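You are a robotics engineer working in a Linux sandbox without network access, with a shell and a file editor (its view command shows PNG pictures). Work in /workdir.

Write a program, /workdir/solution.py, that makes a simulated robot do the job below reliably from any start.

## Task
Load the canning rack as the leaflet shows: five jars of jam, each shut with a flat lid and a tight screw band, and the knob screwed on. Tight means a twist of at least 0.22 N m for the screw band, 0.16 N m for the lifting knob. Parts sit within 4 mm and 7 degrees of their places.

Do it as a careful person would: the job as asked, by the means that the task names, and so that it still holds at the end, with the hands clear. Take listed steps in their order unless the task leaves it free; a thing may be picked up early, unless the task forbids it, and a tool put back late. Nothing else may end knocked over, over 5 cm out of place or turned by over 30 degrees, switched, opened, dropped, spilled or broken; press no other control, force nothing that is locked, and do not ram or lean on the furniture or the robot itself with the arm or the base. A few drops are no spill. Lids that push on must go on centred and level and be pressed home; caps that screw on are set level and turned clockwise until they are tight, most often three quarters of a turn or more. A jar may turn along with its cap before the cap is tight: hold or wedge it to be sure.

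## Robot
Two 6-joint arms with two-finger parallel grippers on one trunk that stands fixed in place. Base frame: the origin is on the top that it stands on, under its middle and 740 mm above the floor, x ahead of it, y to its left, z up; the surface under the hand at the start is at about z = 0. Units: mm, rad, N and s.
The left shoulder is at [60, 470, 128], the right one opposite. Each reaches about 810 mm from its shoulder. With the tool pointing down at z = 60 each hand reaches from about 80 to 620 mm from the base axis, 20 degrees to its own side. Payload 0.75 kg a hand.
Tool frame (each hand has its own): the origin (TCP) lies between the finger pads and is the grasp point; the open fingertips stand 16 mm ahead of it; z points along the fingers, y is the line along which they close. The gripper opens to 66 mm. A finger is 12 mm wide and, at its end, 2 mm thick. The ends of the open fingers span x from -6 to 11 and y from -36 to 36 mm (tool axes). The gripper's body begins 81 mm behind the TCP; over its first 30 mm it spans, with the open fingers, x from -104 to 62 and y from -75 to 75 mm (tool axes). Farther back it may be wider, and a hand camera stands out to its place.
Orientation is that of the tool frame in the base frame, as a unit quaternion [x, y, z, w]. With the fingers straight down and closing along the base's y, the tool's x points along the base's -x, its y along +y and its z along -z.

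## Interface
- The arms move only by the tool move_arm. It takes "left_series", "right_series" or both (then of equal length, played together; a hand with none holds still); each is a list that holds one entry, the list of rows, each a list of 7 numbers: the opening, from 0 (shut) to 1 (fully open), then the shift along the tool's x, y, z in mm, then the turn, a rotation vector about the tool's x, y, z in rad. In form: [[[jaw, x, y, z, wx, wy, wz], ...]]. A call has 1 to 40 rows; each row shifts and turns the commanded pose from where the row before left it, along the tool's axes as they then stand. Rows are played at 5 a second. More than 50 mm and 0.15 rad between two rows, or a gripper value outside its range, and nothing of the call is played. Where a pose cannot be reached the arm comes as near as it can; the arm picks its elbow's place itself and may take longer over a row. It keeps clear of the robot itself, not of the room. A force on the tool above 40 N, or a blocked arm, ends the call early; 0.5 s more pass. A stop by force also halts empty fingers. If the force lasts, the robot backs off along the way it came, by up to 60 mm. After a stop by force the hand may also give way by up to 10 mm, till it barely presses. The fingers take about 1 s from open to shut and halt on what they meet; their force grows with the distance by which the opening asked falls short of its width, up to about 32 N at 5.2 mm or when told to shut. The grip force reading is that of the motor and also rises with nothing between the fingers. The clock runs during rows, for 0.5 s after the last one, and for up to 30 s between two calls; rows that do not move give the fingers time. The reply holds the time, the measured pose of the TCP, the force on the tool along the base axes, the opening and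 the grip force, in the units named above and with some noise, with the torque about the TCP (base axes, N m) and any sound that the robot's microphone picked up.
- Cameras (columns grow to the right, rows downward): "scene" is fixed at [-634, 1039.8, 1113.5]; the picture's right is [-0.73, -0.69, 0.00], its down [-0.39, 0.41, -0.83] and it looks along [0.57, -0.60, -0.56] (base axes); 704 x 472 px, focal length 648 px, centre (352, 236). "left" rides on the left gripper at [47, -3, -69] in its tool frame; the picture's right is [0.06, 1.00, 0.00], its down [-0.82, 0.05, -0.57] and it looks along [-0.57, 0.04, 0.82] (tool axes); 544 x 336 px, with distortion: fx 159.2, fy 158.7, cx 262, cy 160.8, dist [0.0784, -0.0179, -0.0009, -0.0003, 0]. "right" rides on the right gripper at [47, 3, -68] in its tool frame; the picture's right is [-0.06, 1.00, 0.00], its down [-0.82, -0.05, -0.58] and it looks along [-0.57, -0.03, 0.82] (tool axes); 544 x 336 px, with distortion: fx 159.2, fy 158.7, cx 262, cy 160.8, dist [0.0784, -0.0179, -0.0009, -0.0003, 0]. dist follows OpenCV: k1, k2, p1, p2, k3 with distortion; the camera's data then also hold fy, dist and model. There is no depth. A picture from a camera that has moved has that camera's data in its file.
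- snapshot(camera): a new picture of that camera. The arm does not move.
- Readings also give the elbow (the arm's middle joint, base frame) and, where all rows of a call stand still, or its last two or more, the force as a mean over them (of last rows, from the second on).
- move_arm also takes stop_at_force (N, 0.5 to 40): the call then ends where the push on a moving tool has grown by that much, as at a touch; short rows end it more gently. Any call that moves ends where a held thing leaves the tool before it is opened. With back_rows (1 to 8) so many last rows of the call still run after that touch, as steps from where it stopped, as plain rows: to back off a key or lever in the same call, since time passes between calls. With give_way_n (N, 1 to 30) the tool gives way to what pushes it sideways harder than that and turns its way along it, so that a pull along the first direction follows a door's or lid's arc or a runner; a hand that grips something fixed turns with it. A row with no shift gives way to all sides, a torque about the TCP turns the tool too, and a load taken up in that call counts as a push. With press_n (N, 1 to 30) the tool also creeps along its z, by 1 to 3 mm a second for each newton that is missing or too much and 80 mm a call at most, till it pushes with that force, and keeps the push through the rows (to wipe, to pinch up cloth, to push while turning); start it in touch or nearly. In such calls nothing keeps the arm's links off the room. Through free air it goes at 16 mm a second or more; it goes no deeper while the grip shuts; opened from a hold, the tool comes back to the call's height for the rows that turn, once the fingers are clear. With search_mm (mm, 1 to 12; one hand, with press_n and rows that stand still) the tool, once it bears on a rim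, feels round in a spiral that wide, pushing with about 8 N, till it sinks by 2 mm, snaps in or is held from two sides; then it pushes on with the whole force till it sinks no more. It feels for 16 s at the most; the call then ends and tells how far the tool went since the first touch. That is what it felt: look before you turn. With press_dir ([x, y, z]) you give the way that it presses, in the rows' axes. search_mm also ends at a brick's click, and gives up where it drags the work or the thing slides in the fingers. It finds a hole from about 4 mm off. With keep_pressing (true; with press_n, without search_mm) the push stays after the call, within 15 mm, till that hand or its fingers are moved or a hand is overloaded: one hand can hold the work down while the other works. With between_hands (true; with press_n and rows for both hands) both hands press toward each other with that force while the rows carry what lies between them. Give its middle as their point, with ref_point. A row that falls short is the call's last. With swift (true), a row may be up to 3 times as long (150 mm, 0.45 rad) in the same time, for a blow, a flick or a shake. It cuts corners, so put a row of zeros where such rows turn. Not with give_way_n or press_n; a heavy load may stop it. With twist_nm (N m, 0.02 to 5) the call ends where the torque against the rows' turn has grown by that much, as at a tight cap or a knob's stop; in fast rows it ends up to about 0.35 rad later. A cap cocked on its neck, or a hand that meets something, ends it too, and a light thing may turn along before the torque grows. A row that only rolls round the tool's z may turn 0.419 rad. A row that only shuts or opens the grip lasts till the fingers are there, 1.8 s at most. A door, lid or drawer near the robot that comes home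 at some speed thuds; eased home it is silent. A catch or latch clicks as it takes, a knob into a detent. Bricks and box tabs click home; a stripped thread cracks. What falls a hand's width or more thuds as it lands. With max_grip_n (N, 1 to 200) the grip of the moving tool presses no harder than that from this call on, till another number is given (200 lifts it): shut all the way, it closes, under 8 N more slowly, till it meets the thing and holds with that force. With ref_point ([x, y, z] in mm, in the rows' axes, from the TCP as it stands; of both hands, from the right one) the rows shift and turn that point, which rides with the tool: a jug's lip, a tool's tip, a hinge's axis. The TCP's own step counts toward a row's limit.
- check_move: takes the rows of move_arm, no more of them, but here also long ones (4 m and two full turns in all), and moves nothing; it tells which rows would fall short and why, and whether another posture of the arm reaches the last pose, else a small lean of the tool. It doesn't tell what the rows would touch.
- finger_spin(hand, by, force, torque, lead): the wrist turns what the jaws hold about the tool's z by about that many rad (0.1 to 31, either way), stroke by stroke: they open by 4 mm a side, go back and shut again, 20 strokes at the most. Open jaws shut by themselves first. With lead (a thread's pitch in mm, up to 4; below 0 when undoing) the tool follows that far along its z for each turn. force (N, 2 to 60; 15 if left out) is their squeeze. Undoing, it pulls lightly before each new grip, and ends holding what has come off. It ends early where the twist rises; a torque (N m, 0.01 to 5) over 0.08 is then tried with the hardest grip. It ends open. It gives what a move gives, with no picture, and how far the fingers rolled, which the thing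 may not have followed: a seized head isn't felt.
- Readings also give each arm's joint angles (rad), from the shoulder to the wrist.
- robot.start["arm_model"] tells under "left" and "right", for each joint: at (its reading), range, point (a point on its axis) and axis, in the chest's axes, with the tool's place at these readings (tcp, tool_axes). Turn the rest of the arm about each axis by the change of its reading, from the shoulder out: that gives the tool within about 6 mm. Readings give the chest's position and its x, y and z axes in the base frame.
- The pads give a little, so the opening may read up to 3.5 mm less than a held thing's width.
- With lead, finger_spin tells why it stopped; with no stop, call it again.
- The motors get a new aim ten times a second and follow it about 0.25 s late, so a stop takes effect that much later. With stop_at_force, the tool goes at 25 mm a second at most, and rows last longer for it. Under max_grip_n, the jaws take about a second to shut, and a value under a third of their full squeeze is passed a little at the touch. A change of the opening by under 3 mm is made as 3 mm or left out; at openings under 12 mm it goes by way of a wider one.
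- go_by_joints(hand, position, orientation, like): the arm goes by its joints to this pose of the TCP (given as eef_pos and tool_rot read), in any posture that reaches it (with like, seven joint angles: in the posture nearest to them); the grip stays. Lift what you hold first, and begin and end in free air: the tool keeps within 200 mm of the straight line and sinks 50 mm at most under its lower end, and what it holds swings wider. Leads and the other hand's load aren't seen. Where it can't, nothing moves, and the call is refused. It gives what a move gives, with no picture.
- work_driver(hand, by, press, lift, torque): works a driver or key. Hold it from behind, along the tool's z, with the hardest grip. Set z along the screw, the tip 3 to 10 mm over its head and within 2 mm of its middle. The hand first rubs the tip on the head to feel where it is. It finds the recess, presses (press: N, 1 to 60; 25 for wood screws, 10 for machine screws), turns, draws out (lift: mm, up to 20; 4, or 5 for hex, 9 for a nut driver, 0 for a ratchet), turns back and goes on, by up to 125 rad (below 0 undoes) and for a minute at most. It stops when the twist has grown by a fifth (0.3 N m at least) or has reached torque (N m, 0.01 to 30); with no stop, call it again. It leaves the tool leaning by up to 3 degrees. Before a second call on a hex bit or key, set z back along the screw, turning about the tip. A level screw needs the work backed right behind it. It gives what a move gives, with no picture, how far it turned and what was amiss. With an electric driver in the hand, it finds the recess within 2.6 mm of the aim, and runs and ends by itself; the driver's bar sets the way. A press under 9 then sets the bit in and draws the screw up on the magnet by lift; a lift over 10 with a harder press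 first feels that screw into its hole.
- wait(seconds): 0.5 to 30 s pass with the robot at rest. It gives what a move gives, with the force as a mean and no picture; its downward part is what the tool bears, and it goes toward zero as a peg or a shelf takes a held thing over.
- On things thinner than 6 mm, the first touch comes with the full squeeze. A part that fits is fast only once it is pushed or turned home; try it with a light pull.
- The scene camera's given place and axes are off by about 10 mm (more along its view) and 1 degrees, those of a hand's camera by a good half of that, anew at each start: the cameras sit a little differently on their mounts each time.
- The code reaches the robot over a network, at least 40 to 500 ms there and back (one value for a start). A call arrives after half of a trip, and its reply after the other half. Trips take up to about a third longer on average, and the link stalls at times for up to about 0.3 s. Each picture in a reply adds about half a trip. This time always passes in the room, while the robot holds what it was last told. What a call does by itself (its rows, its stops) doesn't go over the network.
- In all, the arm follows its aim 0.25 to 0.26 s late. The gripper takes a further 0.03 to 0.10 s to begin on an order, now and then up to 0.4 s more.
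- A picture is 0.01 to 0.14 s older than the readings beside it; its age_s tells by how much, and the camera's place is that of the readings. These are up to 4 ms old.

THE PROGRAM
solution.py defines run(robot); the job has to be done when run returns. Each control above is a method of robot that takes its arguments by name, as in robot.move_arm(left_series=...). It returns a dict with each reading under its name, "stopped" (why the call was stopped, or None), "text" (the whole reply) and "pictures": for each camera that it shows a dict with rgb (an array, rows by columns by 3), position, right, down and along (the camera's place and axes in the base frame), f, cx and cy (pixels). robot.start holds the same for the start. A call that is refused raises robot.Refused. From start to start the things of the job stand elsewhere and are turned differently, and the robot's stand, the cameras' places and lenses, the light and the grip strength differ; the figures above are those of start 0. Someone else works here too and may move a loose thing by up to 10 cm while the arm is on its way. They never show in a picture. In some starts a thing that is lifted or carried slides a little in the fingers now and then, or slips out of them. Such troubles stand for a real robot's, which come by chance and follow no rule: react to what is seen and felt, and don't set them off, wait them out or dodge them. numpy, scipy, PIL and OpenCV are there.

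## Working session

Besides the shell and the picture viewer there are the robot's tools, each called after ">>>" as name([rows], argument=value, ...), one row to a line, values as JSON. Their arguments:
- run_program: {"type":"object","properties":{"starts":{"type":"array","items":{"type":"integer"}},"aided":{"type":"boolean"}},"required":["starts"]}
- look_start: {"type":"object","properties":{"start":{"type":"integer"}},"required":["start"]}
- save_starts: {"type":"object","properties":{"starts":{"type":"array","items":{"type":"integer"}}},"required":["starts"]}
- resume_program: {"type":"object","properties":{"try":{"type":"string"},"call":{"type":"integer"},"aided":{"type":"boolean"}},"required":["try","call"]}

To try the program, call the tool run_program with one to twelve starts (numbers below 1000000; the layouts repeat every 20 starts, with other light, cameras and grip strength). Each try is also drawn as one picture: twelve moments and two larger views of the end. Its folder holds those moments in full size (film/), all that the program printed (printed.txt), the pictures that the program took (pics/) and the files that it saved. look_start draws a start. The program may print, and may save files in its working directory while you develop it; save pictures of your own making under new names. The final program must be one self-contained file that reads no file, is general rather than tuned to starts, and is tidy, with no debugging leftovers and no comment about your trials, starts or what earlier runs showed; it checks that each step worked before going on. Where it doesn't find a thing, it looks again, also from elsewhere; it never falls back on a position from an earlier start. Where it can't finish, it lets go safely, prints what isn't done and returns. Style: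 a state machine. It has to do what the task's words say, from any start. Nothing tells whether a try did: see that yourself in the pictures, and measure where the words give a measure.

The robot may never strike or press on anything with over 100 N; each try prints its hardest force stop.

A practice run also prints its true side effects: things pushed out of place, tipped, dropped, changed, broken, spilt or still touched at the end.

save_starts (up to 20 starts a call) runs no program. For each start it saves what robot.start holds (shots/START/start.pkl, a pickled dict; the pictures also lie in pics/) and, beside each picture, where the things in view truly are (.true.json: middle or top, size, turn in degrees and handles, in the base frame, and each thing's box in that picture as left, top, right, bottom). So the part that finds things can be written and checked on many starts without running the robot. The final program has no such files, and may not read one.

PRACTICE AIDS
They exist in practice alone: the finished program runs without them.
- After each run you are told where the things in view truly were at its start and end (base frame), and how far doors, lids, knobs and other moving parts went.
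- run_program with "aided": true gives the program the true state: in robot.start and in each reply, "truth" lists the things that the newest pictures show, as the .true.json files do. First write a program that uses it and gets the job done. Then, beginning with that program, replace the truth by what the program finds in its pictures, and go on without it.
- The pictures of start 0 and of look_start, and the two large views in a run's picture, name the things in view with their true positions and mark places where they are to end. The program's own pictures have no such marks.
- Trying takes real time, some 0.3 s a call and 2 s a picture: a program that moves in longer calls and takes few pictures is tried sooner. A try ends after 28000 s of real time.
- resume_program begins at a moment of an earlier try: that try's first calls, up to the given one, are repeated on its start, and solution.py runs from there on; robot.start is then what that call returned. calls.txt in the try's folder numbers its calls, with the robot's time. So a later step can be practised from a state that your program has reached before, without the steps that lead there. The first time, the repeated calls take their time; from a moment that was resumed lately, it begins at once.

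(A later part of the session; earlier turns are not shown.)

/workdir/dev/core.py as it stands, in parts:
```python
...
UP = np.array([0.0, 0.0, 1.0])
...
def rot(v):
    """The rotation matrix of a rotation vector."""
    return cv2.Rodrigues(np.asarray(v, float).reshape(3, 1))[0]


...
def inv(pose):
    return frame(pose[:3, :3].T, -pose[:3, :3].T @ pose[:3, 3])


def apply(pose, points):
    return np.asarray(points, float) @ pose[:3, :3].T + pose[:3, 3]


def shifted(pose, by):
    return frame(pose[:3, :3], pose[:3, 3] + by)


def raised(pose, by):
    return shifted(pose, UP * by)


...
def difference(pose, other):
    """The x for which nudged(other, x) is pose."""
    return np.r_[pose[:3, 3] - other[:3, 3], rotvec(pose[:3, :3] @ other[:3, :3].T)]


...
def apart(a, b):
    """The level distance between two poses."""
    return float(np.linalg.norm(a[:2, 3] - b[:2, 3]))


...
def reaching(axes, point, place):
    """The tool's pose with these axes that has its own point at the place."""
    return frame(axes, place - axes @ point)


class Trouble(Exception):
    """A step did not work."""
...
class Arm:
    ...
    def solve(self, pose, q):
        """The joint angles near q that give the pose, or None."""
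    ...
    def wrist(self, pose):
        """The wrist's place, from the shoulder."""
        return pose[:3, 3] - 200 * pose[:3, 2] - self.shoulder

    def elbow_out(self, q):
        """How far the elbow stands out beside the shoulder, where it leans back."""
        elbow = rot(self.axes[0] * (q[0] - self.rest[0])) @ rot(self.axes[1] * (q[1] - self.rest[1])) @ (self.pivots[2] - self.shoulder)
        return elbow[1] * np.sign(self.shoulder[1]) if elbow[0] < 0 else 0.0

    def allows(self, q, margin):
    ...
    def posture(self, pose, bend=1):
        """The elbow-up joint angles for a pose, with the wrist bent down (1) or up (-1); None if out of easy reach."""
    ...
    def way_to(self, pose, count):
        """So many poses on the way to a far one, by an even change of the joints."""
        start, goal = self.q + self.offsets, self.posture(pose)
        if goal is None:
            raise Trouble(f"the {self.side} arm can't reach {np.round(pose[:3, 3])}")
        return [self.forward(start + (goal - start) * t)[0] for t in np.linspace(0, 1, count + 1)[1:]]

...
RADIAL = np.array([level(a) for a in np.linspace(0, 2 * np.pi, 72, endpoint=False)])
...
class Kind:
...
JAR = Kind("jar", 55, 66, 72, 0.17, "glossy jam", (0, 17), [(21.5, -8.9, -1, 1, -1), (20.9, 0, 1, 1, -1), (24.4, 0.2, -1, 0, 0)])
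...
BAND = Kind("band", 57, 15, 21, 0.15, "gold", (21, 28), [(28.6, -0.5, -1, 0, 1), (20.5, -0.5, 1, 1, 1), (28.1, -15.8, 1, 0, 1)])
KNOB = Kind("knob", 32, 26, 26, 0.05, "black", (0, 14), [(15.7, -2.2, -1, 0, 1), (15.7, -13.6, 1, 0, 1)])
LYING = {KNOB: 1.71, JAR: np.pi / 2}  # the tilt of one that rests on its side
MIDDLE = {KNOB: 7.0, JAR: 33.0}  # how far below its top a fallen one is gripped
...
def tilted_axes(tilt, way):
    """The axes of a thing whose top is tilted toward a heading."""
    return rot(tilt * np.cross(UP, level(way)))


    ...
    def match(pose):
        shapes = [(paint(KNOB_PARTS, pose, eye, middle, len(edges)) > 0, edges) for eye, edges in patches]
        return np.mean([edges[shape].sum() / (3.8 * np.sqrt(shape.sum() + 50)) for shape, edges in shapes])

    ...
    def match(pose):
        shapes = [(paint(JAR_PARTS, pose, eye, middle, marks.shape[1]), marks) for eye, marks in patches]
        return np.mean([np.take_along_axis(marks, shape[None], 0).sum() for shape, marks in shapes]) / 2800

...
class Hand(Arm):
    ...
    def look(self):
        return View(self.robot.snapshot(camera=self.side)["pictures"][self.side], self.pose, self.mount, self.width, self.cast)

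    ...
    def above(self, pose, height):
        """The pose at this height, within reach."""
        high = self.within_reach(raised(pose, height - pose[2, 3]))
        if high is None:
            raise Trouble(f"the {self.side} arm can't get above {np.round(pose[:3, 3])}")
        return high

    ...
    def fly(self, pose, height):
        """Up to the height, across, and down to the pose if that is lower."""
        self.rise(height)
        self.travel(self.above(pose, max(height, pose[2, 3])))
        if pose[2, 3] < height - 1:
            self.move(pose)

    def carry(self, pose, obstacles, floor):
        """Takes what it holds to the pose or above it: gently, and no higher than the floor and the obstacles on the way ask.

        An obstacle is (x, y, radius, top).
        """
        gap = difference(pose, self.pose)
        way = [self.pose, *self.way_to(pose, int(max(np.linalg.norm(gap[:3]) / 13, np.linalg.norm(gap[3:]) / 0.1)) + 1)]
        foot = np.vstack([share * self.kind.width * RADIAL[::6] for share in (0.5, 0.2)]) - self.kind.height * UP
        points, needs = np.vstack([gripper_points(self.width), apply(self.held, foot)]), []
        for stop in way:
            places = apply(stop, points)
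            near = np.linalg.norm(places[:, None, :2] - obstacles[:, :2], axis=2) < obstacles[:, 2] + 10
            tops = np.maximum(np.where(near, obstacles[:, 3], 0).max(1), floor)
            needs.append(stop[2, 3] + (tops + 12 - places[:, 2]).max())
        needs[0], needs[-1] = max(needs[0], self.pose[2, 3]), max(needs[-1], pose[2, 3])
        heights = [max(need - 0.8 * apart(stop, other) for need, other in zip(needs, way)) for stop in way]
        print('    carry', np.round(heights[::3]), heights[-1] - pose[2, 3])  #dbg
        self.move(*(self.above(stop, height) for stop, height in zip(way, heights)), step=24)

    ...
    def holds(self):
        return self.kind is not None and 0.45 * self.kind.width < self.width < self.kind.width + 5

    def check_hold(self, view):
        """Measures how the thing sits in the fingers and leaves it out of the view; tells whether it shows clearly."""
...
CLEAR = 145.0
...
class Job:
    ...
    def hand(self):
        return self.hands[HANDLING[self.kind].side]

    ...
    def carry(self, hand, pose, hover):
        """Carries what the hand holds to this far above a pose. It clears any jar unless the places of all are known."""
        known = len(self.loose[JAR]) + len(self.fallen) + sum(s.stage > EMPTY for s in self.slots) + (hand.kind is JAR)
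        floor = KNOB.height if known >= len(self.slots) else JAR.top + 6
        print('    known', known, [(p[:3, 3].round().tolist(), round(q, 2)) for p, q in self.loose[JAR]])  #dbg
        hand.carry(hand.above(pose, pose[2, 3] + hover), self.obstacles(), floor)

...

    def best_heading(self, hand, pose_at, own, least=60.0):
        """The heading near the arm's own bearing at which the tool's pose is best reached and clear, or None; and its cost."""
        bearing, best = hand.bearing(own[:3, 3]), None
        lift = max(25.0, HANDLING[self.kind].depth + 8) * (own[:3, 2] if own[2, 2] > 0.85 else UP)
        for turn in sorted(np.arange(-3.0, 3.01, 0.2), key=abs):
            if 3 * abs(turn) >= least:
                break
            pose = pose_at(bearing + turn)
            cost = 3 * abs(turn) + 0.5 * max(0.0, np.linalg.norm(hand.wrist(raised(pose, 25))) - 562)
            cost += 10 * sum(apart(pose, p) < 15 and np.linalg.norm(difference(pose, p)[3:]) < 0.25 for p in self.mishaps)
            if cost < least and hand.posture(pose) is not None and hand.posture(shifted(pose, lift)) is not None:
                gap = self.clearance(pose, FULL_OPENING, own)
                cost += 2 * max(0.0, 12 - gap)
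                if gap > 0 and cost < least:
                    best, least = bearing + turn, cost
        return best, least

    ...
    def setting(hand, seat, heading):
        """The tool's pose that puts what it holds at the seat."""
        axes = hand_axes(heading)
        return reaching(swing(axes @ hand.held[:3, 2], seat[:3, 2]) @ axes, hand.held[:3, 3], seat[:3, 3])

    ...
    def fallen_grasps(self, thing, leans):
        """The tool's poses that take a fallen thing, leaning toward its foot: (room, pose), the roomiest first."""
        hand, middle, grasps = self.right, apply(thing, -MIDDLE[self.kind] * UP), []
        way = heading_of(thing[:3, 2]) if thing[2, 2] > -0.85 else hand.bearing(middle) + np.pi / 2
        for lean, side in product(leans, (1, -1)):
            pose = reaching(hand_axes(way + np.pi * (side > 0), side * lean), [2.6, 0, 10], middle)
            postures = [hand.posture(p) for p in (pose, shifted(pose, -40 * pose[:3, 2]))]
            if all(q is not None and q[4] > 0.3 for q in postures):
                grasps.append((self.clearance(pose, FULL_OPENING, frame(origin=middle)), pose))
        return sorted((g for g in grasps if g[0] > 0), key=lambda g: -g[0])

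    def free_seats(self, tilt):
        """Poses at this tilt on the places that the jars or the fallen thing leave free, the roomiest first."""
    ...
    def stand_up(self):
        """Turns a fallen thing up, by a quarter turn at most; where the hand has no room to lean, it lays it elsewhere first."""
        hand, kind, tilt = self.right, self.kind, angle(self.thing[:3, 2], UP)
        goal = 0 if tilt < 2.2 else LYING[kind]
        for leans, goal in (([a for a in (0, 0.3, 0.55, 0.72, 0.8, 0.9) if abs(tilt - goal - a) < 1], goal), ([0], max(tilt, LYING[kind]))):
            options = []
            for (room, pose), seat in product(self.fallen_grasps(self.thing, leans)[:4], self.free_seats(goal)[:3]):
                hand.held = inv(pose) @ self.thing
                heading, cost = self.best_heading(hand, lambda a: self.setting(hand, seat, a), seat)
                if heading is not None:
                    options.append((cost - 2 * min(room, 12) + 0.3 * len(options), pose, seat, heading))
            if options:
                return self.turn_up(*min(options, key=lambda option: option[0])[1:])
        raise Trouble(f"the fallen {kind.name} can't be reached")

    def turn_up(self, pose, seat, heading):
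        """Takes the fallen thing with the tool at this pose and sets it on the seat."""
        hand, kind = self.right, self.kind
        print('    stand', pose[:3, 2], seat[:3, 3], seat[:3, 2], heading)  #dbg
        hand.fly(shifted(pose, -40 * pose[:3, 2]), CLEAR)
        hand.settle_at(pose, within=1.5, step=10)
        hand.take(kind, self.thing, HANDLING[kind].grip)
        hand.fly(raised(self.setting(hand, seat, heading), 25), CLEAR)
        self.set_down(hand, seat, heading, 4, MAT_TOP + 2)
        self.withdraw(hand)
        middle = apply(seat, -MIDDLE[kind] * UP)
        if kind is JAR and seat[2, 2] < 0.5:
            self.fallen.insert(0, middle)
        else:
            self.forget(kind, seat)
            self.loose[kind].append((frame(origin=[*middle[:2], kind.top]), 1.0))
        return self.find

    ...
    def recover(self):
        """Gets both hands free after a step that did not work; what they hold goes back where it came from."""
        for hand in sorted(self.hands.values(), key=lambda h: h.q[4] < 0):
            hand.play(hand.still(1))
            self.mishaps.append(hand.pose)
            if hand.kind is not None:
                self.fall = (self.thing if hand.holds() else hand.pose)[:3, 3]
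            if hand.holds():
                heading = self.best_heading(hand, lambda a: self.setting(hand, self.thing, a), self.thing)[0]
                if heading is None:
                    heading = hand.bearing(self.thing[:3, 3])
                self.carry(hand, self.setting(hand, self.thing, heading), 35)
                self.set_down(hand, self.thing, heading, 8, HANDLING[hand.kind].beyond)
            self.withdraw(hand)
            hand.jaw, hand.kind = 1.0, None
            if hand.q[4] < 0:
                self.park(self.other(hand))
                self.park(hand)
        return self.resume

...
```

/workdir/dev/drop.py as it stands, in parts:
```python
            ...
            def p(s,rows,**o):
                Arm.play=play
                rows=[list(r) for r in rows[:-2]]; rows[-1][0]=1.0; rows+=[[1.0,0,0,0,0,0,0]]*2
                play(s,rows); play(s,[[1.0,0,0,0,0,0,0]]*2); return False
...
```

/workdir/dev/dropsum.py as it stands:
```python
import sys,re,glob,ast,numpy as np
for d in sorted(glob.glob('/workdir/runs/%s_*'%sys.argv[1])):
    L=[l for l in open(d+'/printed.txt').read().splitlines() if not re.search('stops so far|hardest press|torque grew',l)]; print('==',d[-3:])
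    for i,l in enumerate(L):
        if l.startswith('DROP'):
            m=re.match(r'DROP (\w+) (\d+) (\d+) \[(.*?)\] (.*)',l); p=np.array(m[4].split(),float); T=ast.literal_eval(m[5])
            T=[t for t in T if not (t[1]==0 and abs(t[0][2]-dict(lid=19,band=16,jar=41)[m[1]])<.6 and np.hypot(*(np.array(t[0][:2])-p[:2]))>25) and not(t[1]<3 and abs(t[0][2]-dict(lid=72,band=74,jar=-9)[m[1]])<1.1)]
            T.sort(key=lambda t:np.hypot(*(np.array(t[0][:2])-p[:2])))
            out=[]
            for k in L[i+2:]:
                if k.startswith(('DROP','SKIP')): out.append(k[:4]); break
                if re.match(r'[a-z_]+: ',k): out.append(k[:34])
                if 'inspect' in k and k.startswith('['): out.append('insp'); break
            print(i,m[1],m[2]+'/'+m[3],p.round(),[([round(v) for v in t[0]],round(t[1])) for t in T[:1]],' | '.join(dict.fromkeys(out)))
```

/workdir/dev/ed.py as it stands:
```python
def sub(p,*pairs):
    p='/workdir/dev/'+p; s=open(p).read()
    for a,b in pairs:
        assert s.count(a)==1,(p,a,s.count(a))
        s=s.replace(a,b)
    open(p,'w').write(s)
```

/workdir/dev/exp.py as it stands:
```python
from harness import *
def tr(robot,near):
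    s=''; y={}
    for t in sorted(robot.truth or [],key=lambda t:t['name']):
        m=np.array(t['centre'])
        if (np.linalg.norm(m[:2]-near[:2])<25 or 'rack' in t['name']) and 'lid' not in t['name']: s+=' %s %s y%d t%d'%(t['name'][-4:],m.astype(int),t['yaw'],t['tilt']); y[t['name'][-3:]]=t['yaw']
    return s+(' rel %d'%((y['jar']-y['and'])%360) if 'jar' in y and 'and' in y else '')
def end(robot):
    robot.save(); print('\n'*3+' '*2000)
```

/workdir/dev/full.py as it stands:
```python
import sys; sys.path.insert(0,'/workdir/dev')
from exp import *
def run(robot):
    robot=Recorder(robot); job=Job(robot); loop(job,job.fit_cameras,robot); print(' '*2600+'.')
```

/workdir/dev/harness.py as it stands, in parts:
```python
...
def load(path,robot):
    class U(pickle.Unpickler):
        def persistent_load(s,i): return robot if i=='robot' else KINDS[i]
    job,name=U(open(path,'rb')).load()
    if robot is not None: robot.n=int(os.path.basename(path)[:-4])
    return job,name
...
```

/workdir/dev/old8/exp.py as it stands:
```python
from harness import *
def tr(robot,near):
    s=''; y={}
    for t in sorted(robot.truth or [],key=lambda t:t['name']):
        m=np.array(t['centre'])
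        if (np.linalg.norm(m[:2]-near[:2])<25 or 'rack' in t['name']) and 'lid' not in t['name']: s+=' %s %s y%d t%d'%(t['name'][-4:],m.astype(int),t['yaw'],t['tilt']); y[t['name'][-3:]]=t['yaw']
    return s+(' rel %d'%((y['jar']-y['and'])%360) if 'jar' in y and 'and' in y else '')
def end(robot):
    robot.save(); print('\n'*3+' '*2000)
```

```bash
cd /workdir; python3 dev/dropsum.py 028 | cut -c1-230; for s in 160 163 166 167; do echo == $s; grep -E "^    (jar|stand|carry|known) |^[a-z_]+: |stopped" runs/028_start$s/printed.txt | grep -v "stops so far" | sed -E 's/known ([0-9]).*/known \1/' | tr -s ' ' | cut -c1-110 | tr '\n' ';' | cut -c1-2200; echo; done
```

```text
== 160
21 jar 3/22 [ 292. -218.   92.] [([287, -234, 41], 0)] insp
77 jar 14/29 [ 325. -108.   96.] [([357, -158, 33], 0)] pick: the jar isn't where it was s | insp
130 jar 9/24 [ 325. -252.   92.] [([324, -276, 41], 0)] insp
174 jar 16/31 [ 309. -171.   91.] [([261, -171, 27], 92)] insp
227 jar 5/27 [ 449. -235.   93.] [([450, -249, 41], 0)] insp
== 163
23 jar 8/19 [ 292. -107.   97.] [([288, -123, 37], 11)] insp
67 jar 18/25 [252. -25. 155.] [([266, -37, 63], 0)] insp
131 jar 2/21 [ 264. -304.   91.] [([260, -317, 41], 0)] insp
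170 jar 2/29 [ 445. -195.   91.] [([450, -289, 35], 92)] insp
234 jar 5/23 [ 361. -283.   92.] [([358, -302, 41], 0)] insp
== 166
24 jar 22/28 [295. -56.  96.] [([296, -70, 133], 4)] recover: the right arm stopped on  | stand_up: the right arm can't reac | insp
101 jar 19/31 [ 268. -109.  142.] [([339, -148, 27], 92)] insp
170 jar 3/25 [ 361. -330.  143.] [([359, -341, 41], 0)] stand_up: the right arm can't reac | insp
221 jar 6/33 [ 440. -231.  144.] [([417, -351, 35], 90)] stand_up: the right arm can't reac | insp
319 jar 6/18 [ 271. -256.   92.] [([267, -278, 41], 0)] insp
== 167
24 jar 14/20 [263. -57. 107.] [([272, -72, 39], 0)] insp
69 jar 4/25 [ 327. -210.   90.] [([326, -225, 41], 0)] insp
107 jar 16/19 [303. -89.  99.] [([316, -138, 27], 90)] insp
161 jar 18/32 [ 298. -174.  100.] [([320, -136, 27], 92)] insp
236 jar 15/22 [ 205. -200.   96.] [([210, -185, 37], 13)] insp
== 160
 known 5; carry [ 91. 90. 90. 95. 95. 95. 95. 108.] 0.0;place: dropped; known 5; carry [91. 91. 91. 96. 96. 96. 96.] 0.0; known 5; carry [ 90. 90. 90. 90. 89. 94. 119. 152. 163. 140.] 22.133624677864248;place: dropped;pick: the jar isn't where it was seen; known 5; carry [ 91. 91. 91. 100. 131. 141. 141. 141.] 11.603760631139608; known 5; carry [91. 91. 91. 91. 91. 91. 91. 96.] 0.0;place: dropped; known 5; carry [ 91. 91. 91. 91. 90. 95. 108.] 0.0; known 5; carry [ 90. 90. 90. 90. 90. 90. 118. 140. 141. 152. 117.] 9.48128048769766;place: dropped; jar [ 256.06 -171.18 26.44] [-0.97 0.23 -0.08] 0.87; stand [ 0.64 -0.15 -0.75] [ 298.65 -349.45 74. ] [0. 0. 1.] 1.067421444614538; known 5; carry [ 89. 89. 89. 89. 89. 89. 94. 94. 94. 107.] 0.0; known 5; carry [ 91. 91. 91. 91. 91. 101. 131. 142. 142.] 13.08260327641139;place: dropped; known 5; carry [ 91. 91. 91. 91. 100. 131. 141. 131.] 12.565505647710367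;

== 163
 known 5; carry [ 90. 90. 95. 95. 95. 95. 108.] 0.0;place: dropped; known 5; carry [ 95. 98. 98. 97. 108.] 0.0; known 5; carry [ 91. 91. 91. 96. 101. 133. 165. 165. 132.] 22.508859360229195;place: dropped; jar [259.96 -36.33 66.77] [ 0.01 -0.04 1. ] 1.10; known 5; carry [151. 162. 162. 162. 162. 161. 149. 137.] 25.159575313152914; known 5; carry [90. 90. 90. 90. 90. 94. 94.] 0.0;place: dropped; known 5; carry [ 90. 90. 90. 90. 90. 90. 94. 107.] 0.0; known 5; carry [ 88. 88. 88. 97. 128. 139. 139. 162. 162. 142.] 26.195888144683693;place: dropped; jar [ 444.33 -288.7 33.81] [-0.3 -0.95 -0.12] 0.99; stand [ 0. 0. -1.] [ 258.15 -284.6 35.43] [0.07 1. 0. ] 0.752206854667312; jar [ 257.39 -317.87 34.72] [ 0.12 0.99 -0.01] 1.05; stand [-0.08 -0.65 -0.75] [ 367.38 -205.88 74. ] [0. 0. 1.] 0.5098609305811029; known 5; carry [ 90. 90. 110. 141. 141. 154. 164. 143.] 24.43721596912512; known 5; carry [90. 90. 90. 90. 90. 90. 94. 96.] 0.0;place: dropped; known 5; carry [90. 90. 90. 90. 90. 95. 95.] 0.0;

== 166
 known 5; carry [120. 141. 141. 141. 130. 97. 94. 94. 94.] 0.0;place: dropped; known 5; carry [170. 141. 111. 131. 141. 141. 141. 131.] 26.925621955618524; NOTE 81 stopped in row 4 (right hand): the force on the tool passed its limit at 40 N (the readings are from ;recover: the right arm stopped on its way: stopped in row 4 (right hand): the force on the tool passed its lim; known 5; carry [91. 92. 92. 93. 94. 94.] 0.0; NOTE 87 stopped in row 4 (right hand): the force on the tool passed its limit at 47 N (the readings are from ; jar [ 182.01 -305.65 27.67] [-1. 0.08 -0.05] 0.89; stand [ 0.66 -0.06 -0.75] [ 182.01 -305.65 74. ] [0. 0. 1.] 1.9326992127611047;stand_up: the right arm can't reach [ 178. -312. 140.]; known 4; carry [143. 143. 143. 143. 143. 143. 142. 142.]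 34.0000062955763; known 4; carry [142. 142. 142. 142. 142. 142. 142. 164. 163. 142.] 34.00000631197106;place: dropped; jar [ 337.3 -141.58 27.14] [ 0.74 -0.66 -0.09] 0.89; stand [ 0. 0. -1.] [ 246.82 -290.77 35.31] [-0.8 0.6 0. ] 0.7649328215191739; jar [ 271.72 -307.73 35.87] [-0.79 0.62 -0.03] 1.05; stand [ 0.52 -0.41 -0.75] [ 271.72 -307.73 74. ] [0. 0. 1.] 1.2540989410120371; known 4; carry [141. 141. 141. 141. 141. 141. 141. 163. 163. 141.] 34.00000629273302; known 4; carry [141. 141. 141. 141. 141. 141. 141. 141.] 34.00000714964085;place: dropped; jar [ 183.25 -305.61 27.74] [-0.99 0.1 -0.09] 0.87; stand [ 0.66 -0.07 -0.75] [ 183.25 -305.61 74. ] [0. 0. 1.] 0.927969607828919;stand_up: the right arm can't reach [ 174. -314. 143.]; known 4; carry [143. 143. 143. 143. 143. 143. 143. 142.] 34.00001058126911; known 4; carry [142. 142. 142. 142. 142. 142. 142. 143. 164. 164. 142.] 34.00000429871099;place: dropped; jar [ 418.09 -342.02 36.02] [-0.22 -0.97 -0.04] 1.04; stand [ 0.14 0.64 -0.75] [ 461.81 -266.13 74. ] [0. 0. 1.] 0.26952959308604657; jar [ 182.14 -304.68 26.62] [-0.99 0.11 -0.08] 0.87; stand [ 0.66 -0.07 -0.75] [ 182.14 -304.68 74. ] [0. 0. 1.] 0.934999609085406;stand_up: the right arm can't reach [ 162. -316. 142.]; known 4; carry [141. 141. 141. 141. 141. 141. 141. 142. 163. 163. 141.] 34.00000442206769; jar [ 182.56 -305.57 26.91] [-0.99 0.1 -0.07] 0.86; stand [ 0.66 -0.07 -0.75] [ 27

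== 167
 known 5; carry [ 93. 93. 97. 98. 98. 97. 102.] 0.0;place: dropped; jar [269.41 -74.81 40.54] [ 0.02 -0.03 1. ] 0.93; known 5; carry [95. 95. 95.] 0.0; known 5; carry [ 90. 90. 90. 89. 108. 141. 163. 163. 128.] 21.212133543617128;place: dropped; known 5; carry [ 90. 90. 90. 95. 121. 153. 163. 152.] 22.69417557478809; known 5; carry [ 91. 90. 90. 90. 90. 95. 108.] 0.0;place: dropped; jar [ 312.96 -142.12 26.74] [ 0.68 -0.73 -0.06] 0.82; stand [-0.45 0.48 -0.75] [ 322.71 -228.2 74. ] [0. 0. 1.] 1.3439662222050623; known 5; carry [91. 91. 91. 96. 98.] 0.0; known 5; carry [ 92. 92. 92. 92. 92. 91. 109. 142. 142. 165. 142.] 20.74487034712837;place: dropped; jar [ 316.62 -137.71 25.44] [-0.55 0.84 -0.05] 0.86; stand [ 0. 0. -1.] [ 331.33 -285.23 35.47] [-0.21 -0.98 -0. ] 0.5978492297012171; jar [ 339.86 -251.06 33.16] [-0.21 -0.97 -0.13] 0.91; stand [ 0.14 0.64 -0.75] [ 442.57 -222.02 74. ] [0. 0. 1.] 0.3751100986959961; known 5; carry [ 91. 91. 91. 109. 141. 142. 144. 165. 165. 135.] 25.726638448396102; known 5; carry [ 87. 90. 93. 94. 94. 93. 95. 104.] 0.0;place: dropped; known 5; carry [ 96. 99. 109.] 0.0;
```

```bash
cd /workdir && grep -nE "^\[|stand|    jar|reach" runs/028_start166/printed.txt | tr -s ' ' | cut -c1-120 | sed -n '8,22p;66,100p'
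```

```text
28:[73] recover jar 1 t=110
37:[81] recover jar 1 t=124
43:[89] plan jar 1 t=138
44:[89] seek jar 1 t=138
52:[93] find jar 1 t=150
53:[93] examine_jar jar 1 t=150
54: jar [ 182.01 -305.65 27.67] [-1. 0.08 -0.05] 0.89
55:[99] stand_up jar 1 t=164
56: stand [ 0.66 -0.06 -0.75] [ 182.01 -305.65 74. ] [0. 0. 1.] 1.9326992127611047
57:stand_up: the right arm can't reach [ 178. -312. 140.]
59:[99] recover jar 1 t=164
60:[101] plan jar 1 t=169
61:[101] find jar 1 t=169
65:[107] pick jar 1 t=177
73:[119] place jar 1 t=190
213:[278] pick jar 3 t=470
219:[288] place jar 3 t=481
225:[292] recover jar 3 t=485
226:[294] plan jar 3 t=487
227:[294] seek jar 3 t=487
236:[298] find jar 3 t=495
237:[298] examine_jar jar 3 t=495
238: jar [ 418.09 -342.02 36.02] [-0.22 -0.97 -0.04] 1.04
239:[304] stand_up jar 3 t=512
240: stand [ 0.14 0.64 -0.75] [ 461.81 -266.13 74. ] [0. 0. 1.] 0.26952959308604657
244:[317] find jar 3 t=545
245:[317] examine_jar jar 3 t=545
246: jar [ 182.14 -304.68 26.62] [-0.99 0.11 -0.08] 0.87
247:[323] stand_up jar 3 t=559
248: stand [ 0.66 -0.07 -0.75] [ 182.14 -304.68 74. ] [0. 0. 1.] 0.934999609085406
249:stand_up: the right arm can't reach [ 162. -316. 142.]
251:[323] recover jar 3 t=559
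252:[325] plan jar 3 t=564
253:[325] find jar 3 t=564
255:[327] pick jar 3 t=567
260:[336] place jar 3 t=577
272:[348] inspect jar 3 t=600
274:[349] plan jar 3 t=600
275:[349] find jar 4 t=600
278:[351] examine_jar jar 4 t=604
279: jar [ 182.56 -305.57 26.91] [-0.99 0.1 -0.07] 0.86
280:[357] stand_up jar 4 t=618
281: stand [ 0.66 -0.07 -0.75] [ 273.26 -310.52 74. ] [0. 0. 1.] 0.8422698378647762
282:stand_up: the right arm can't reach [ 161. -316. 142.]
284:[357] recover jar 4 t=618
285:[359] plan jar 4 t=623
286:[359] find jar 4 t=623
289:[361] examine_jar jar 4 t=628
290: jar [ 182.93 -305.63 26.41] [-0.99 0.08 -0.09] 0.87
291:[367] stand_up jar 4 t=642
```

```bash
cd /workdir && grep -nE "^\[|stand|    jar|reach" runs/028_start166/printed.txt | tr -s ' ' | cut -c1-120 | sed -n '101,112p'; sed -n 24,42p runs/028_start166/printed.txt | cut -c1-170; cat > /tmp/a.py <<'EOF'
import sys; sys.path.insert(0,'/workdir/dev')
from harness import *
job,name=load('/workdir/runs/028_start166/ck/323.pkl',None)
print(name); job,name=load('/workdir/runs/028_start166/ck/357.pkl',None); print(name)
h=job.right; job.thing=reaching(tilted_axes(np.pi/2,3.04),-33*UP,np.array([182.5,-305.6,27]))
for room,pose in job.fallen_grasps(job.thing,(0.72,0.8,0.9)):
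    back=shifted(pose,-40*pose[:3,2]); top=h.above(back,145); q=h.posture(top)
    print(room,pose[:3,0],h.posture(pose),h.elbow_out(h.posture(pose)),top[:3,2],q,h.elbow_out(q))
    q0=h.q+h.offsets
    for s in h.way_to(top,8):
        s[2,3]=140; q0=h.solve(s,q0); print('   ',s[:3,3],q0,h.elbow_out(q0) if q0 is not None else None)
    break
EOF
python3 /tmp/a.py
```

```text
292: stand [ 0. 0. -1.] [ 285.58 -349.78 35.49] [ 0.28 -0.96 0. ] 0.48967850329927887
297:[381] find jar 4 t=676
298:[381] examine_jar jar 4 t=676
299: jar [ 275.52 -316.97 33.65] [ 0.25 -0.97 -0.04] 0.94
300:[387] stand_up jar 4 t=692
301: stand [-0.17 0.64 -0.75] [ 276.21 -318.14 74. ] [0. 0. 1.] 1.0124443983438476
307:[402] find jar 4 t=725
310:[404] pick jar 4 t=730
317:[415] place jar 4 t=743
323:[419] recover jar 4 t=748
324:[421] plan jar 4 t=750
325:[421] seek jar 4 t=750
    carry [120. 141. 141. 141. 130.  97.  94.  94.  94.] 0.0
DROP jar 22 28 [294.85 -55.81  95.86] [([292.0, -241.0, 41.0], 0), ([376.0, -258.0, 41.0], 0), ([461.0, -276.0, 41.0], 0), ([296.0, -70.0, 133.0], 4), ([359.0, -343.0, 41
place: dropped
    TROUBLE
[73] recover jar 1 t=110
    known 5 [([375.0, -251.0, 76.0], np.float64(0.64)), ([460.0, -267.0, 75.0], np.float64(0.8)), ([359.0, -335.0, 76.0], np.float64(0.86)), ([291.0, -234.0, 76.0], np.fl
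    carry [170. 141. 111. 131. 141. 141. 141. 131.] 26.925621955618524
      inch [3.53 1.46 4.16]
      inch [4.34 0.53 4.88]
      inch [3.77 0.43 5.58]
    NOTE 81 stopped in row 4 (right hand): the force on the tool passed its limit at 40 N (the readings are from after the stop); the commanded pose is now the me
recover: the right arm stopped on its way: stopped in row 4 (right hand): the force on the tool passed its limit at 40 N (the readings are from after the stop); the comma
    TROUBLE
[81] recover jar 1 t=124
    known 5 [([375.0, -251.0, 76.0], np.float64(0.64)), ([460.0, -267.0, 75.0], np.float64(0.8)), ([359.0, -335.0, 76.0], np.float64(0.86)), ([291.0, -234.0, 76.0], np.fl
    carry [91. 92. 92. 93. 94. 94.] 0.0
      inch [ 0.34 -0.21  2.48]
    NOTE 87 stopped in row 4 (right hand): the force on the tool passed its limit at 47 N (the readings are from after the stop); the commanded pose is now the me
      down 3.0 [ 0.93  1.07 16.96] [-0.6, -1.1, 1.7]
recover
recover
1.6420243142318043 [-0.75  0.08 -0.66] [ 1.65 -0.17  2.71 -0.89  0.98  2.41] -8.78313006924723 [ 0.66 -0.07 -0.75] [ 1.79 -0.49  2.49 -0.68  1.44  2.09] 0.0
    [ 170.86 -308.26  140.  ] [ 1.05 -0.35  2.25 -0.08  1.46  0.25] 41.582481589123454
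    [ 165.17 -312.74  140.  ] [ 1.16 -0.38  2.27 -0.17  1.46  0.51] 50.05773772028059
    [ 161.43 -315.89  140.  ] [ 1.26 -0.4   2.31 -0.25  1.47  0.77] 58.150925105041175
    [ 159.1  -317.29  140.  ] [ 1.37 -0.42  2.34 -0.34  1.47  1.03] 65.55722670352503
    [ 157.6 -316.7  140. ] [ 1.47 -0.43  2.38 -0.42  1.46  1.29] 71.97594839429809
    [ 156.28 -313.98  140.  ] [ 1.58 -0.45  2.42 -0.51  1.45  1.56] 0.0
    [ 154.5  -309.17  140.  ] [ 1.68 -0.46  2.46 -0.6   1.44  1.83] 0.0
    [ 151.65 -302.45  140.  ] [ 1.79 -0.48  2.5  -0.69  1.42  2.1 ] 0.0
```

```bash
cd /workdir && cat > /tmp/a.py <<'EOF'
import re,glob,numpy as np
for f in sorted(glob.glob('/workdir/runs/02[2-6]_*/printed.txt')):
    st=''
    for l in open(f):
        if l.startswith('['): st=l.strip()
        m=re.match(r'    held \[(.*?)\] \[(.*?)\] (\S+) was \[(.*?)\] \[(.*?)\] (\S+)',l)
        if m:
            a,b,c,d=[np.array(m[i].split(),float) for i in (1,2,4,5)]
            if float(m[3])>0.6 and (np.linalg.norm(a-c)>3.5 or np.linalg.norm(b-d)>0.15): print(f.split('/')[3],st,(a-c).round(1),np.linalg.norm(b-d).round(2),m[3])
EOF
python3 /tmp/a.py | head -40
```

```text
022_start112 [158] place jar 3 t=277 [-0.8 -2.5  2.5] 0.27 0.76
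024_start125 [230] place jar 4 t=381 [ 1.5 -0.4  4.5] 0.02 0.74
024_start126 [225] pick lid 4 t=358 [-3.4  0.6  3. ] 0.04 0.77
024_start128 [122] place jar 0 t=199 [-3.4 -0.7  9.8] 0.03 0.85
024_start133 [66] place jar 1 t=100 [3.  0.3 7.8] 0.1 0.94
025_start137 [321] pick lid 0 t=461 [-4.8  0.1  2.5] 0.05 0.70
025_start138 [605] pick band 2 t=934 [-0.2 -0.   0.1] 0.22 0.66
025_start138 [616] place band 2 t=947 [-1.2 -0.6  4.3] 0.18 0.64
025_start141 [417] place lid 2 t=738 [ 0.9 -0.1 -1.4] 0.29 0.78
025_start141 [764] pick band 2 t=1271 [ 2.2 -0.3  2. ] 0.17 0.66
025_start142 [295] place lid 0 t=453 [ 1.  -0.2  4.5] 0.02 0.74
026_start151 [303] place lid 1 t=436 [ 1.2 -0.1  3.7] 0.01 0.81
026_start157 [153] place jar 3 t=258 [-3.8 -0.3  3.7] 0.21 0.77
026_start157 [186] place jar 4 t=311 [-1.4  0.1  4. ] 0.06 0.78
```

```bash
cd /workdir && cat > /tmp/e.py <<'EOF'
import sys,re; sys.path.insert(0,'/workdir/dev')
from ed import sub
sub('p2_arm.py',
('''        elbow = rot(self.axes[0] * (q[0] - self.rest[0])) @ rot(self.axes[1] * (q[1] - self.rest[1])) @ (self.pivots[2] - self.shoulder)
        return elbow[1] * np.sign(self.shoulder[1]) if elbow[0] < 0 else 0.0
''','''        waist = rot(self.axes[0] * (q[0] - self.rest[0]))
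        elbow = waist @ rot(self.axes[1] * (q[1] - self.rest[1])) @ (self.pivots[2] - self.shoulder)
        return elbow[1] * np.sign(self.shoulder[1]) if elbow[:2] @ (waist @ self.wrist(self.tool))[:2] < 0 else 0.0
'''))
sub('p5_hand.py',
('''        foot = np.vstack([share * self.kind.width * RADIAL[::6] for share in (0.5, 0.2)]) - self.kind.height * UP
''','''        sunk = 1.1 * self.kind.height  # it may slide a little
        foot = np.vstack([share * self.kind.width * RADIAL[::6] for share in (0.5, 0.2)]) - sunk * UP
'''))
sub('p6_job.py',
('''        floor = KNOB.height if known >= len(self.slots) else JAR.top + 6
        print('    known', known, [(p[:3, 3].round().tolist(), round(q, 2)) for p, q in self.loose[JAR]])  #dbg
''','''        floor = BAND.top if known >= len(self.slots) else JAR.top
'''),
('''            cost += 10 * sum(apart(pose, p) < 15 and np.linalg.norm(difference(pose, p)[3:]) < 0.25 for p in self.mishaps)
''','''            cost += 10 * self.mishaps_at(pose)
'''),
('''    def best_heading(self''','''    def mishaps_at(self, pose):
        return sum(apart(pose, p) < 15 and np.linalg.norm(difference(pose, p)[3:]) < 0.25 for p in self.mishaps)

    def best_heading(self'''),
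('''            postures = [hand.posture(p) for p in (pose, shifted(pose, -40 * pose[:3, 2]))]
            if all(q is not None and q[4] > 0.3 for q in postures):
''','''            back = shifted(pose, -40 * pose[:3, 2])
            if all(q is not None and q[4] > 0.3 for q in map(hand.posture, (pose, back, raised(back, 50)))):
'''),
('''        goal = 0 if tilt < 2.2 else LYING[kind]
        for leans, goal in (([a for a in (0, 0.3, 0.55, 0.72, 0.8, 0.9) if abs(tilt - goal - a) < 1], goal), ([0], max(tilt, LYING[kind]))):
            options = []
            for (room, pose), seat in product(self.fallen_grasps(self.thing, leans)[:4], self.free_seats(goal)[:3]):
                hand.held = inv(pose) @ self.thing
                heading, cost = self.best_heading(hand, lambda a: self.setting(hand, seat, a), seat)
                if heading is not None:
                    options.append((cost - 2 * min(room, 12) + 0.3 * len(options), pose, seat, heading))
            if options:
                return self.turn_up(*min(options, key=lambda option: option[0])[1:])
        raise Trouble(f"the fallen {kind.name} can't be reached")
''','''        raised_to = 0 if tilt < 2.2 else LYING[kind]
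        leans = [lean for lean in (0, 0.3, 0.55, 0.72, 0.8, 0.9) if abs(tilt - raised_to - lean) < 1]
        self.fall, options = self.thing[:3, 3], []
        for leans, goal, detour in ((leans, raised_to, 0), ([0], max(tilt, LYING[kind]), 40)):
            for (room, pose), seat in product(self.fallen_grasps(self.thing, leans)[:4], self.free_seats(goal)[:3]):
                hand.held = inv(pose) @ self.thing
                heading, cost = self.best_heading(hand, lambda a: self.setting(hand, seat, a), seat)
                if heading is not None:
                    cost += detour + 50 * self.mishaps_at(pose) - 2 * min(room, 12) + 0.3 * len(options)
                    options.append((cost, pose, seat, heading))
        if not options:
            raise Trouble(f"the fallen {kind.name} can't be reached")
        return self.turn_up(*min(options, key=lambda option: option[0])[1:])
'''),
('''        hand.fly(shifted(pose, -40 * pose[:3, 2]), CLEAR)
''','''        self.mishaps.append(pose)  # if it comes to another try, another grasp goes first
        hand.fly(shifted(pose, -40 * pose[:3, 2]), CLEAR)
'''),
('''        middle = apply(seat, -MIDDLE[kind] * UP)
        if kind is JAR and''','''        middle, self.fall = apply(seat, -MIDDLE[kind] * UP), None
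        if kind is JAR and'''),
('''            if hand.holds():
                heading = self.best_heading(hand, lambda a: self.setting(hand, self.thing''','''            if hand.holds():
                hand.check_hold(hand.look())
                heading = self.best_heading(hand, lambda a: self.setting(hand, self.thing'''),
)
EOF
python3 /tmp/e.py && python3 dev/build.py && cat > /tmp/a.py <<'EOF'
import sys,glob,time; sys.path.insert(0,'/workdir/dev')
from harness import *
import core
# knob stand-up planning from a checkpoint of layout 0
for d in ('026_start140','022_start100'):
    for f in sorted(glob.glob('/workdir/runs/%s/ck/*.pkl'%d)):
        job,name=load(f,None)
        if name=='stand_up':
            job.fallen=[]; job.fall=None
            job.turn_up=lambda pose,seat,heading: print(pose[:3,2],seat[:3,3],seat[:3,2],heading)
            t=time.time(); job.stand_up(); print(d,f[-7:],job.thing[:3,3],job.thing[:3,2],time.time()-t)
h=job.right
for q in ([1.79,-0.49,2.49,-0.68,1.44,2.09],[1.05,-0.35,2.25,0,1.4,0],[-1,0.4,1,0,1,0],[0.3,-.5,2,0,1,0]): print(h.elbow_out(np.array(q)),job.left.elbow_out(np.array(q)))
EOF
python3 /tmp/a.py; grep -h "  stand" runs/022_start100/printed.txt
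```

```text
[ 0.  0. -1.] [ 300.72 -356.31   23.07] [ 0.28 -0.95 -0.14] 0.4410712258977636
022_start100 708.pkl [ 506.52 -413.64   13.95] [ 0.06 -0.99 -0.14] 1.6921887397766113
[ 0.71 -0.34 -0.62] [ 298.76 -349.66   34.  ] [0. 0. 1.] 1.0666884585283312
022_start100 732.pkl [ 372.6  -287.67   23.17] [-0.89  0.43 -0.14] 2.9718801975250244
86.51481874012464 86.5633048247511
40.69599535980845 40.73915171899323
0.0 0.0
27.0678557092307 27.07827877898435
    stand 1.7099999999997197 [ 0.  0. -1.] [-0.79  0.59 -0.14] [ 367.13 -295.06    8.  ] 1.3176348393285413
    stand 0 [ 0.59 -0.29 -0.75] [0. 0. 1.] [ 367.13 -295.06    8.  ] 0.31763483932854053
```

```bash
cd /workdir && cp dev/full.py solution.py; cat dev/sm.sh
```

```text
#!/bin/bash
# summary of runs: dev/sm.sh 022
for d in /workdir/runs/$1_*; do echo "== $(basename $d)"; grep -vE "stops so far|hardest press|torque grew" $d/printed.txt | grep -nE "^[a-z_]+: |NOTE|^Done|^Not done|Traceback|RACK MOVED|\] end" | cut -c1-130 | head -${2:-14}; done
```

>>> run_program(starts=[168,169,171,172,174,175,176,177,179,180,182,187])

```text
start 168: the program ran to its end; ended at 1635 s after 978 calls; force stops 0; side effects: none; picture: runs/029_start168/film.png
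truly, at the start (base frame, mm): canning rack middle [356.0, -71.0, 50.0], turned -86.0 degrees; canning jar middle [261.0, -253.0, 41.0], turned 7.0 degrees; flat lid middle [291.0, 107.0, 19.0], turned 90.0 degrees; canning jar middle [383.0, -268.0, 41.0], turned 85.0 degrees; flat lid middle [375.0, 107.0, 19.0], turned 90.0 degrees; canning jar middle [473.0, -258.0, 41.0], turned -25.0 degrees; flat lid middle [459.0, 107.0, 19.0], turned 90.0 degrees; canning jar middle [246.0, -397.0, 39.0], turned 164.0 degrees; flat lid middle [291.0, 189.0, 19.0], turned 90.0 degrees; canning jar middle [376.0, -353.0, 41.0], turned 85.0 degrees; flat lid middle [375.0, 189.0, 19.0], turned 90.0 degrees; screw band middle [291.0, 271.0, 16.0], turned 90.0 degrees; screw band middle [394.0, 285.0, 16.0], turned 60.0 degrees; screw band middle [508.0, 291.0, 14.0], turned -131.0 degrees; screw band middle [303.0, 397.0, 14.0], turned -7.0 degrees; screw band middle [400.0, 399.0, 14.0], turned -83.0 degrees
truly, at the end (base frame, mm): canning rack middle [210.0, -40.0, 50.0], turned -119.0 degrees; canning jar middle [180.0, 21.0, 39.0], turned -38.0 degrees; flat lid middle [141.0, -48.0, 72.0], turned -46.0 degrees; canning jar middle [270.0, -73.0, 39.0], turned 48.0 degrees; flat lid middle [260.0, 9.0, 72.0], turned -64.0 degrees; canning jar middle [141.0, -48.0, 39.0], turned -86.0 degrees; flat lid middle [180.0, 21.0, 72.0], turned -65.0 degrees; canning jar middle [260.0, 8.0, 39.0], turned 80.0 degrees; flat lid middle [197.0, -109.0, 72.0], turned -52.0 degrees; canning jar middle [197.0, -108.0, 39.0], turned 5.0 degrees; flat lid middle [270.0, -73.0, 72.0], turned -69.0 degrees; screw band middle [197.0, -108.0, 69.0], turned -159.0 degrees; screw band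 middle [270.0, -73.0, 69.0], turned 137.0 degrees; screw band middle [141.0, -48.0, 69.0], turned -59.0 degrees; screw band middle [180.0, 21.0, 69.0], turned 78.0 degrees; screw band middle [260.0, 8.0, 69.0], turned -10.0 degrees
                                                                                                                                                                                                                                                                                                                                                                                                                                                                                                                                                                                                                                                                                                                                                                                                                                                                                                                                                                                                                                                                                                                                                                                                                                                                                                                                                                                                                                                                                                                                                                                                                                                                                                                                                                                                                                                                                                                                                                                                                                                                                                                                                                                                                                                       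                                                                                                                                                                                                                                                                                                                                           .

start 169: the program ran to its end; ended at 1417 s after 869 calls; force stops 0; side effects: none; picture: runs/029_start169/film.png
truly, at the start (base frame, mm): canning rack middle [369.0, -68.0, 50.0], turned -95.0 degrees; canning jar middle [295.0, -250.0, 41.0], turned 90.0 degrees; flat lid middle [286.0, 101.0, 19.0], turned 89.0 degrees; canning jar middle [381.0, -250.0, 41.0], turned 90.0 degrees; flat lid middle [370.0, 99.0, 19.0], turned 89.0 degrees; canning jar middle [471.0, -278.0, 41.0], turned 61.0 degrees; flat lid middle [454.0, 98.0, 19.0], turned 89.0 degrees; canning jar middle [295.0, -336.0, 41.0], turned 90.0 degrees; flat lid middle [288.0, 183.0, 19.0], turned 89.0 degrees; canning jar middle [378.0, -369.0, 41.0], turned 32.0 degrees; flat lid middle [372.0, 181.0, 19.0], turned 89.0 degrees; screw band middle [289.0, 292.0, 16.0], turned 167.0 degrees; screw band middle [373.0, 263.0, 16.0], turned 89.0 degrees; screw band middle [482.0, 281.0, 16.0], turned -173.0 degrees; screw band middle [237.0, 399.0, 12.0], turned -10.0 degrees; screw band middle [482.0, 369.0, 14.0], turned -47.0 degrees
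truly, at the end (base frame, mm): canning rack middle [204.0, -44.0, 50.0], turned -117.0 degrees; canning jar middle [254.0, 4.0, 39.0], turned -24.0 degrees; flat lid middle [194.0, -114.0, 72.0], turned 110.0 degrees; canning jar middle [173.0, 19.0, 39.0], turned 16.0 degrees; flat lid middle [266.0, -76.0, 72.0], turned -67.0 degrees; canning jar middle [136.0, -54.0, 39.0], turned -54.0 degrees; flat lid middle [254.0, 3.0, 72.0], turned -61.0 degrees; canning jar middle [267.0, -76.0, 39.0], turned 33.0 degrees; flat lid middle [173.0, 18.0, 72.0], turned -64.0 degrees; canning jar middle [194.0, -113.0, 39.0], turned 107.0 degrees; flat lid middle [135.0, -55.0, 72.0], turned -72.0 degrees; screw band middle [194.0, -113.0, 69.0], turned 30.0 degrees; screw band middle [267.0, -76.0, 69.0], turned 139.0 degrees; screw band middle [136.0, -54.0, 69.0], turned -76.0 degrees; screw band middle [173.0, 19.0, 69.0], turned 86.0 degrees; screw band middle [254.0, 4.0, 69.0], turned 40.0 degrees
                                                                                                                                                                                                                                                                                                                                                                                                                                                                                                                                                                                                                                                                                                                                                                                                                                                                                                                                                                                                                                                                                                                                                                                                                                                                                                                                                                                                                                          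                                                                                                                                                                                                                                                                                                                                                                                                                                                                                                                                                                                                                                                                                                                                                                                                                                                                                                                                                                                                                                                                                                                                                        .

start 171: the program ran to its end; ended at 1347 s after 787 calls; force stops 0; side effects: none; picture: runs/029_start171/film.png
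truly, at the start (base frame, mm): canning rack middle [256.0, -8.0, 50.0], turned -176.0 degrees; canning jar middle [224.0, -229.0, 41.0], turned 98.0 degrees; flat lid middle [241.0, 157.0, 19.0], turned 90.0 degrees; canning jar middle [309.0, -216.0, 41.0], turned 98.0 degrees; flat lid middle [325.0, 157.0, 19.0], turned 90.0 degrees; canning jar middle [415.0, -242.0, 41.0], turned 44.0 degrees; flat lid middle [409.0, 157.0, 19.0], turned 90.0 degrees; canning jar middle [203.0, -331.0, 41.0], turned 158.0 degrees; flat lid middle [241.0, 239.0, 19.0], turned 90.0 degrees; canning jar middle [333.0, -353.0, 39.0], turned -73.0 degrees; flat lid middle [325.0, 239.0, 19.0], turned 90.0 degrees; screw band middle [241.0, 321.0, 16.0], turned 90.0 degrees; screw band middle [325.0, 321.0, 16.0], turned 90.0 degrees; screw band middle [429.0, 357.0, 16.0], turned -105.0 degrees; screw band middle [241.0, 403.0, 16.0], turned 90.0 degrees; screw band middle [325.0, 403.0, 16.0], turned 90.0 degrees
truly, at the end (base frame, mm): canning rack middle [205.0, -61.0, 50.0], turned 173.0 degrees; canning jar middle [252.0, -11.0, 39.0], turned -12.0 degrees; flat lid middle [253.0, -11.0, 72.0], turned -51.0 degrees; canning jar middle [172.0, -2.0, 39.0], turned 92.0 degrees; flat lid middle [197.0, -130.0, 72.0], turned -98.0 degrees; canning jar middle [269.0, -90.0, 39.0], turned 36.0 degrees; flat lid middle [172.0, -2.0, 72.0], turned -74.0 degrees; canning jar middle [197.0, -130.0, 39.0], turned -23.0 degrees; flat lid middle [269.0, -90.0, 72.0], turned -58.0 degrees; canning jar middle [138.0, -73.0, 39.0], turned -114.0 degrees; flat lid middle [138.0, -74.0, 72.0], turned -80.0 degrees; screw band middle [197.0, -130.0, 69.0], turned -178.0 degrees; screw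 band middle [269.0, -90.0, 69.0], turned -149.0 degrees; screw band middle [138.0, -73.0, 69.0], turned -12.0 degrees; screw band middle [252.0, -11.0, 69.0], turned 177.0 degrees; screw band middle [172.0, -2.0, 69.0], turned 174.0 degrees
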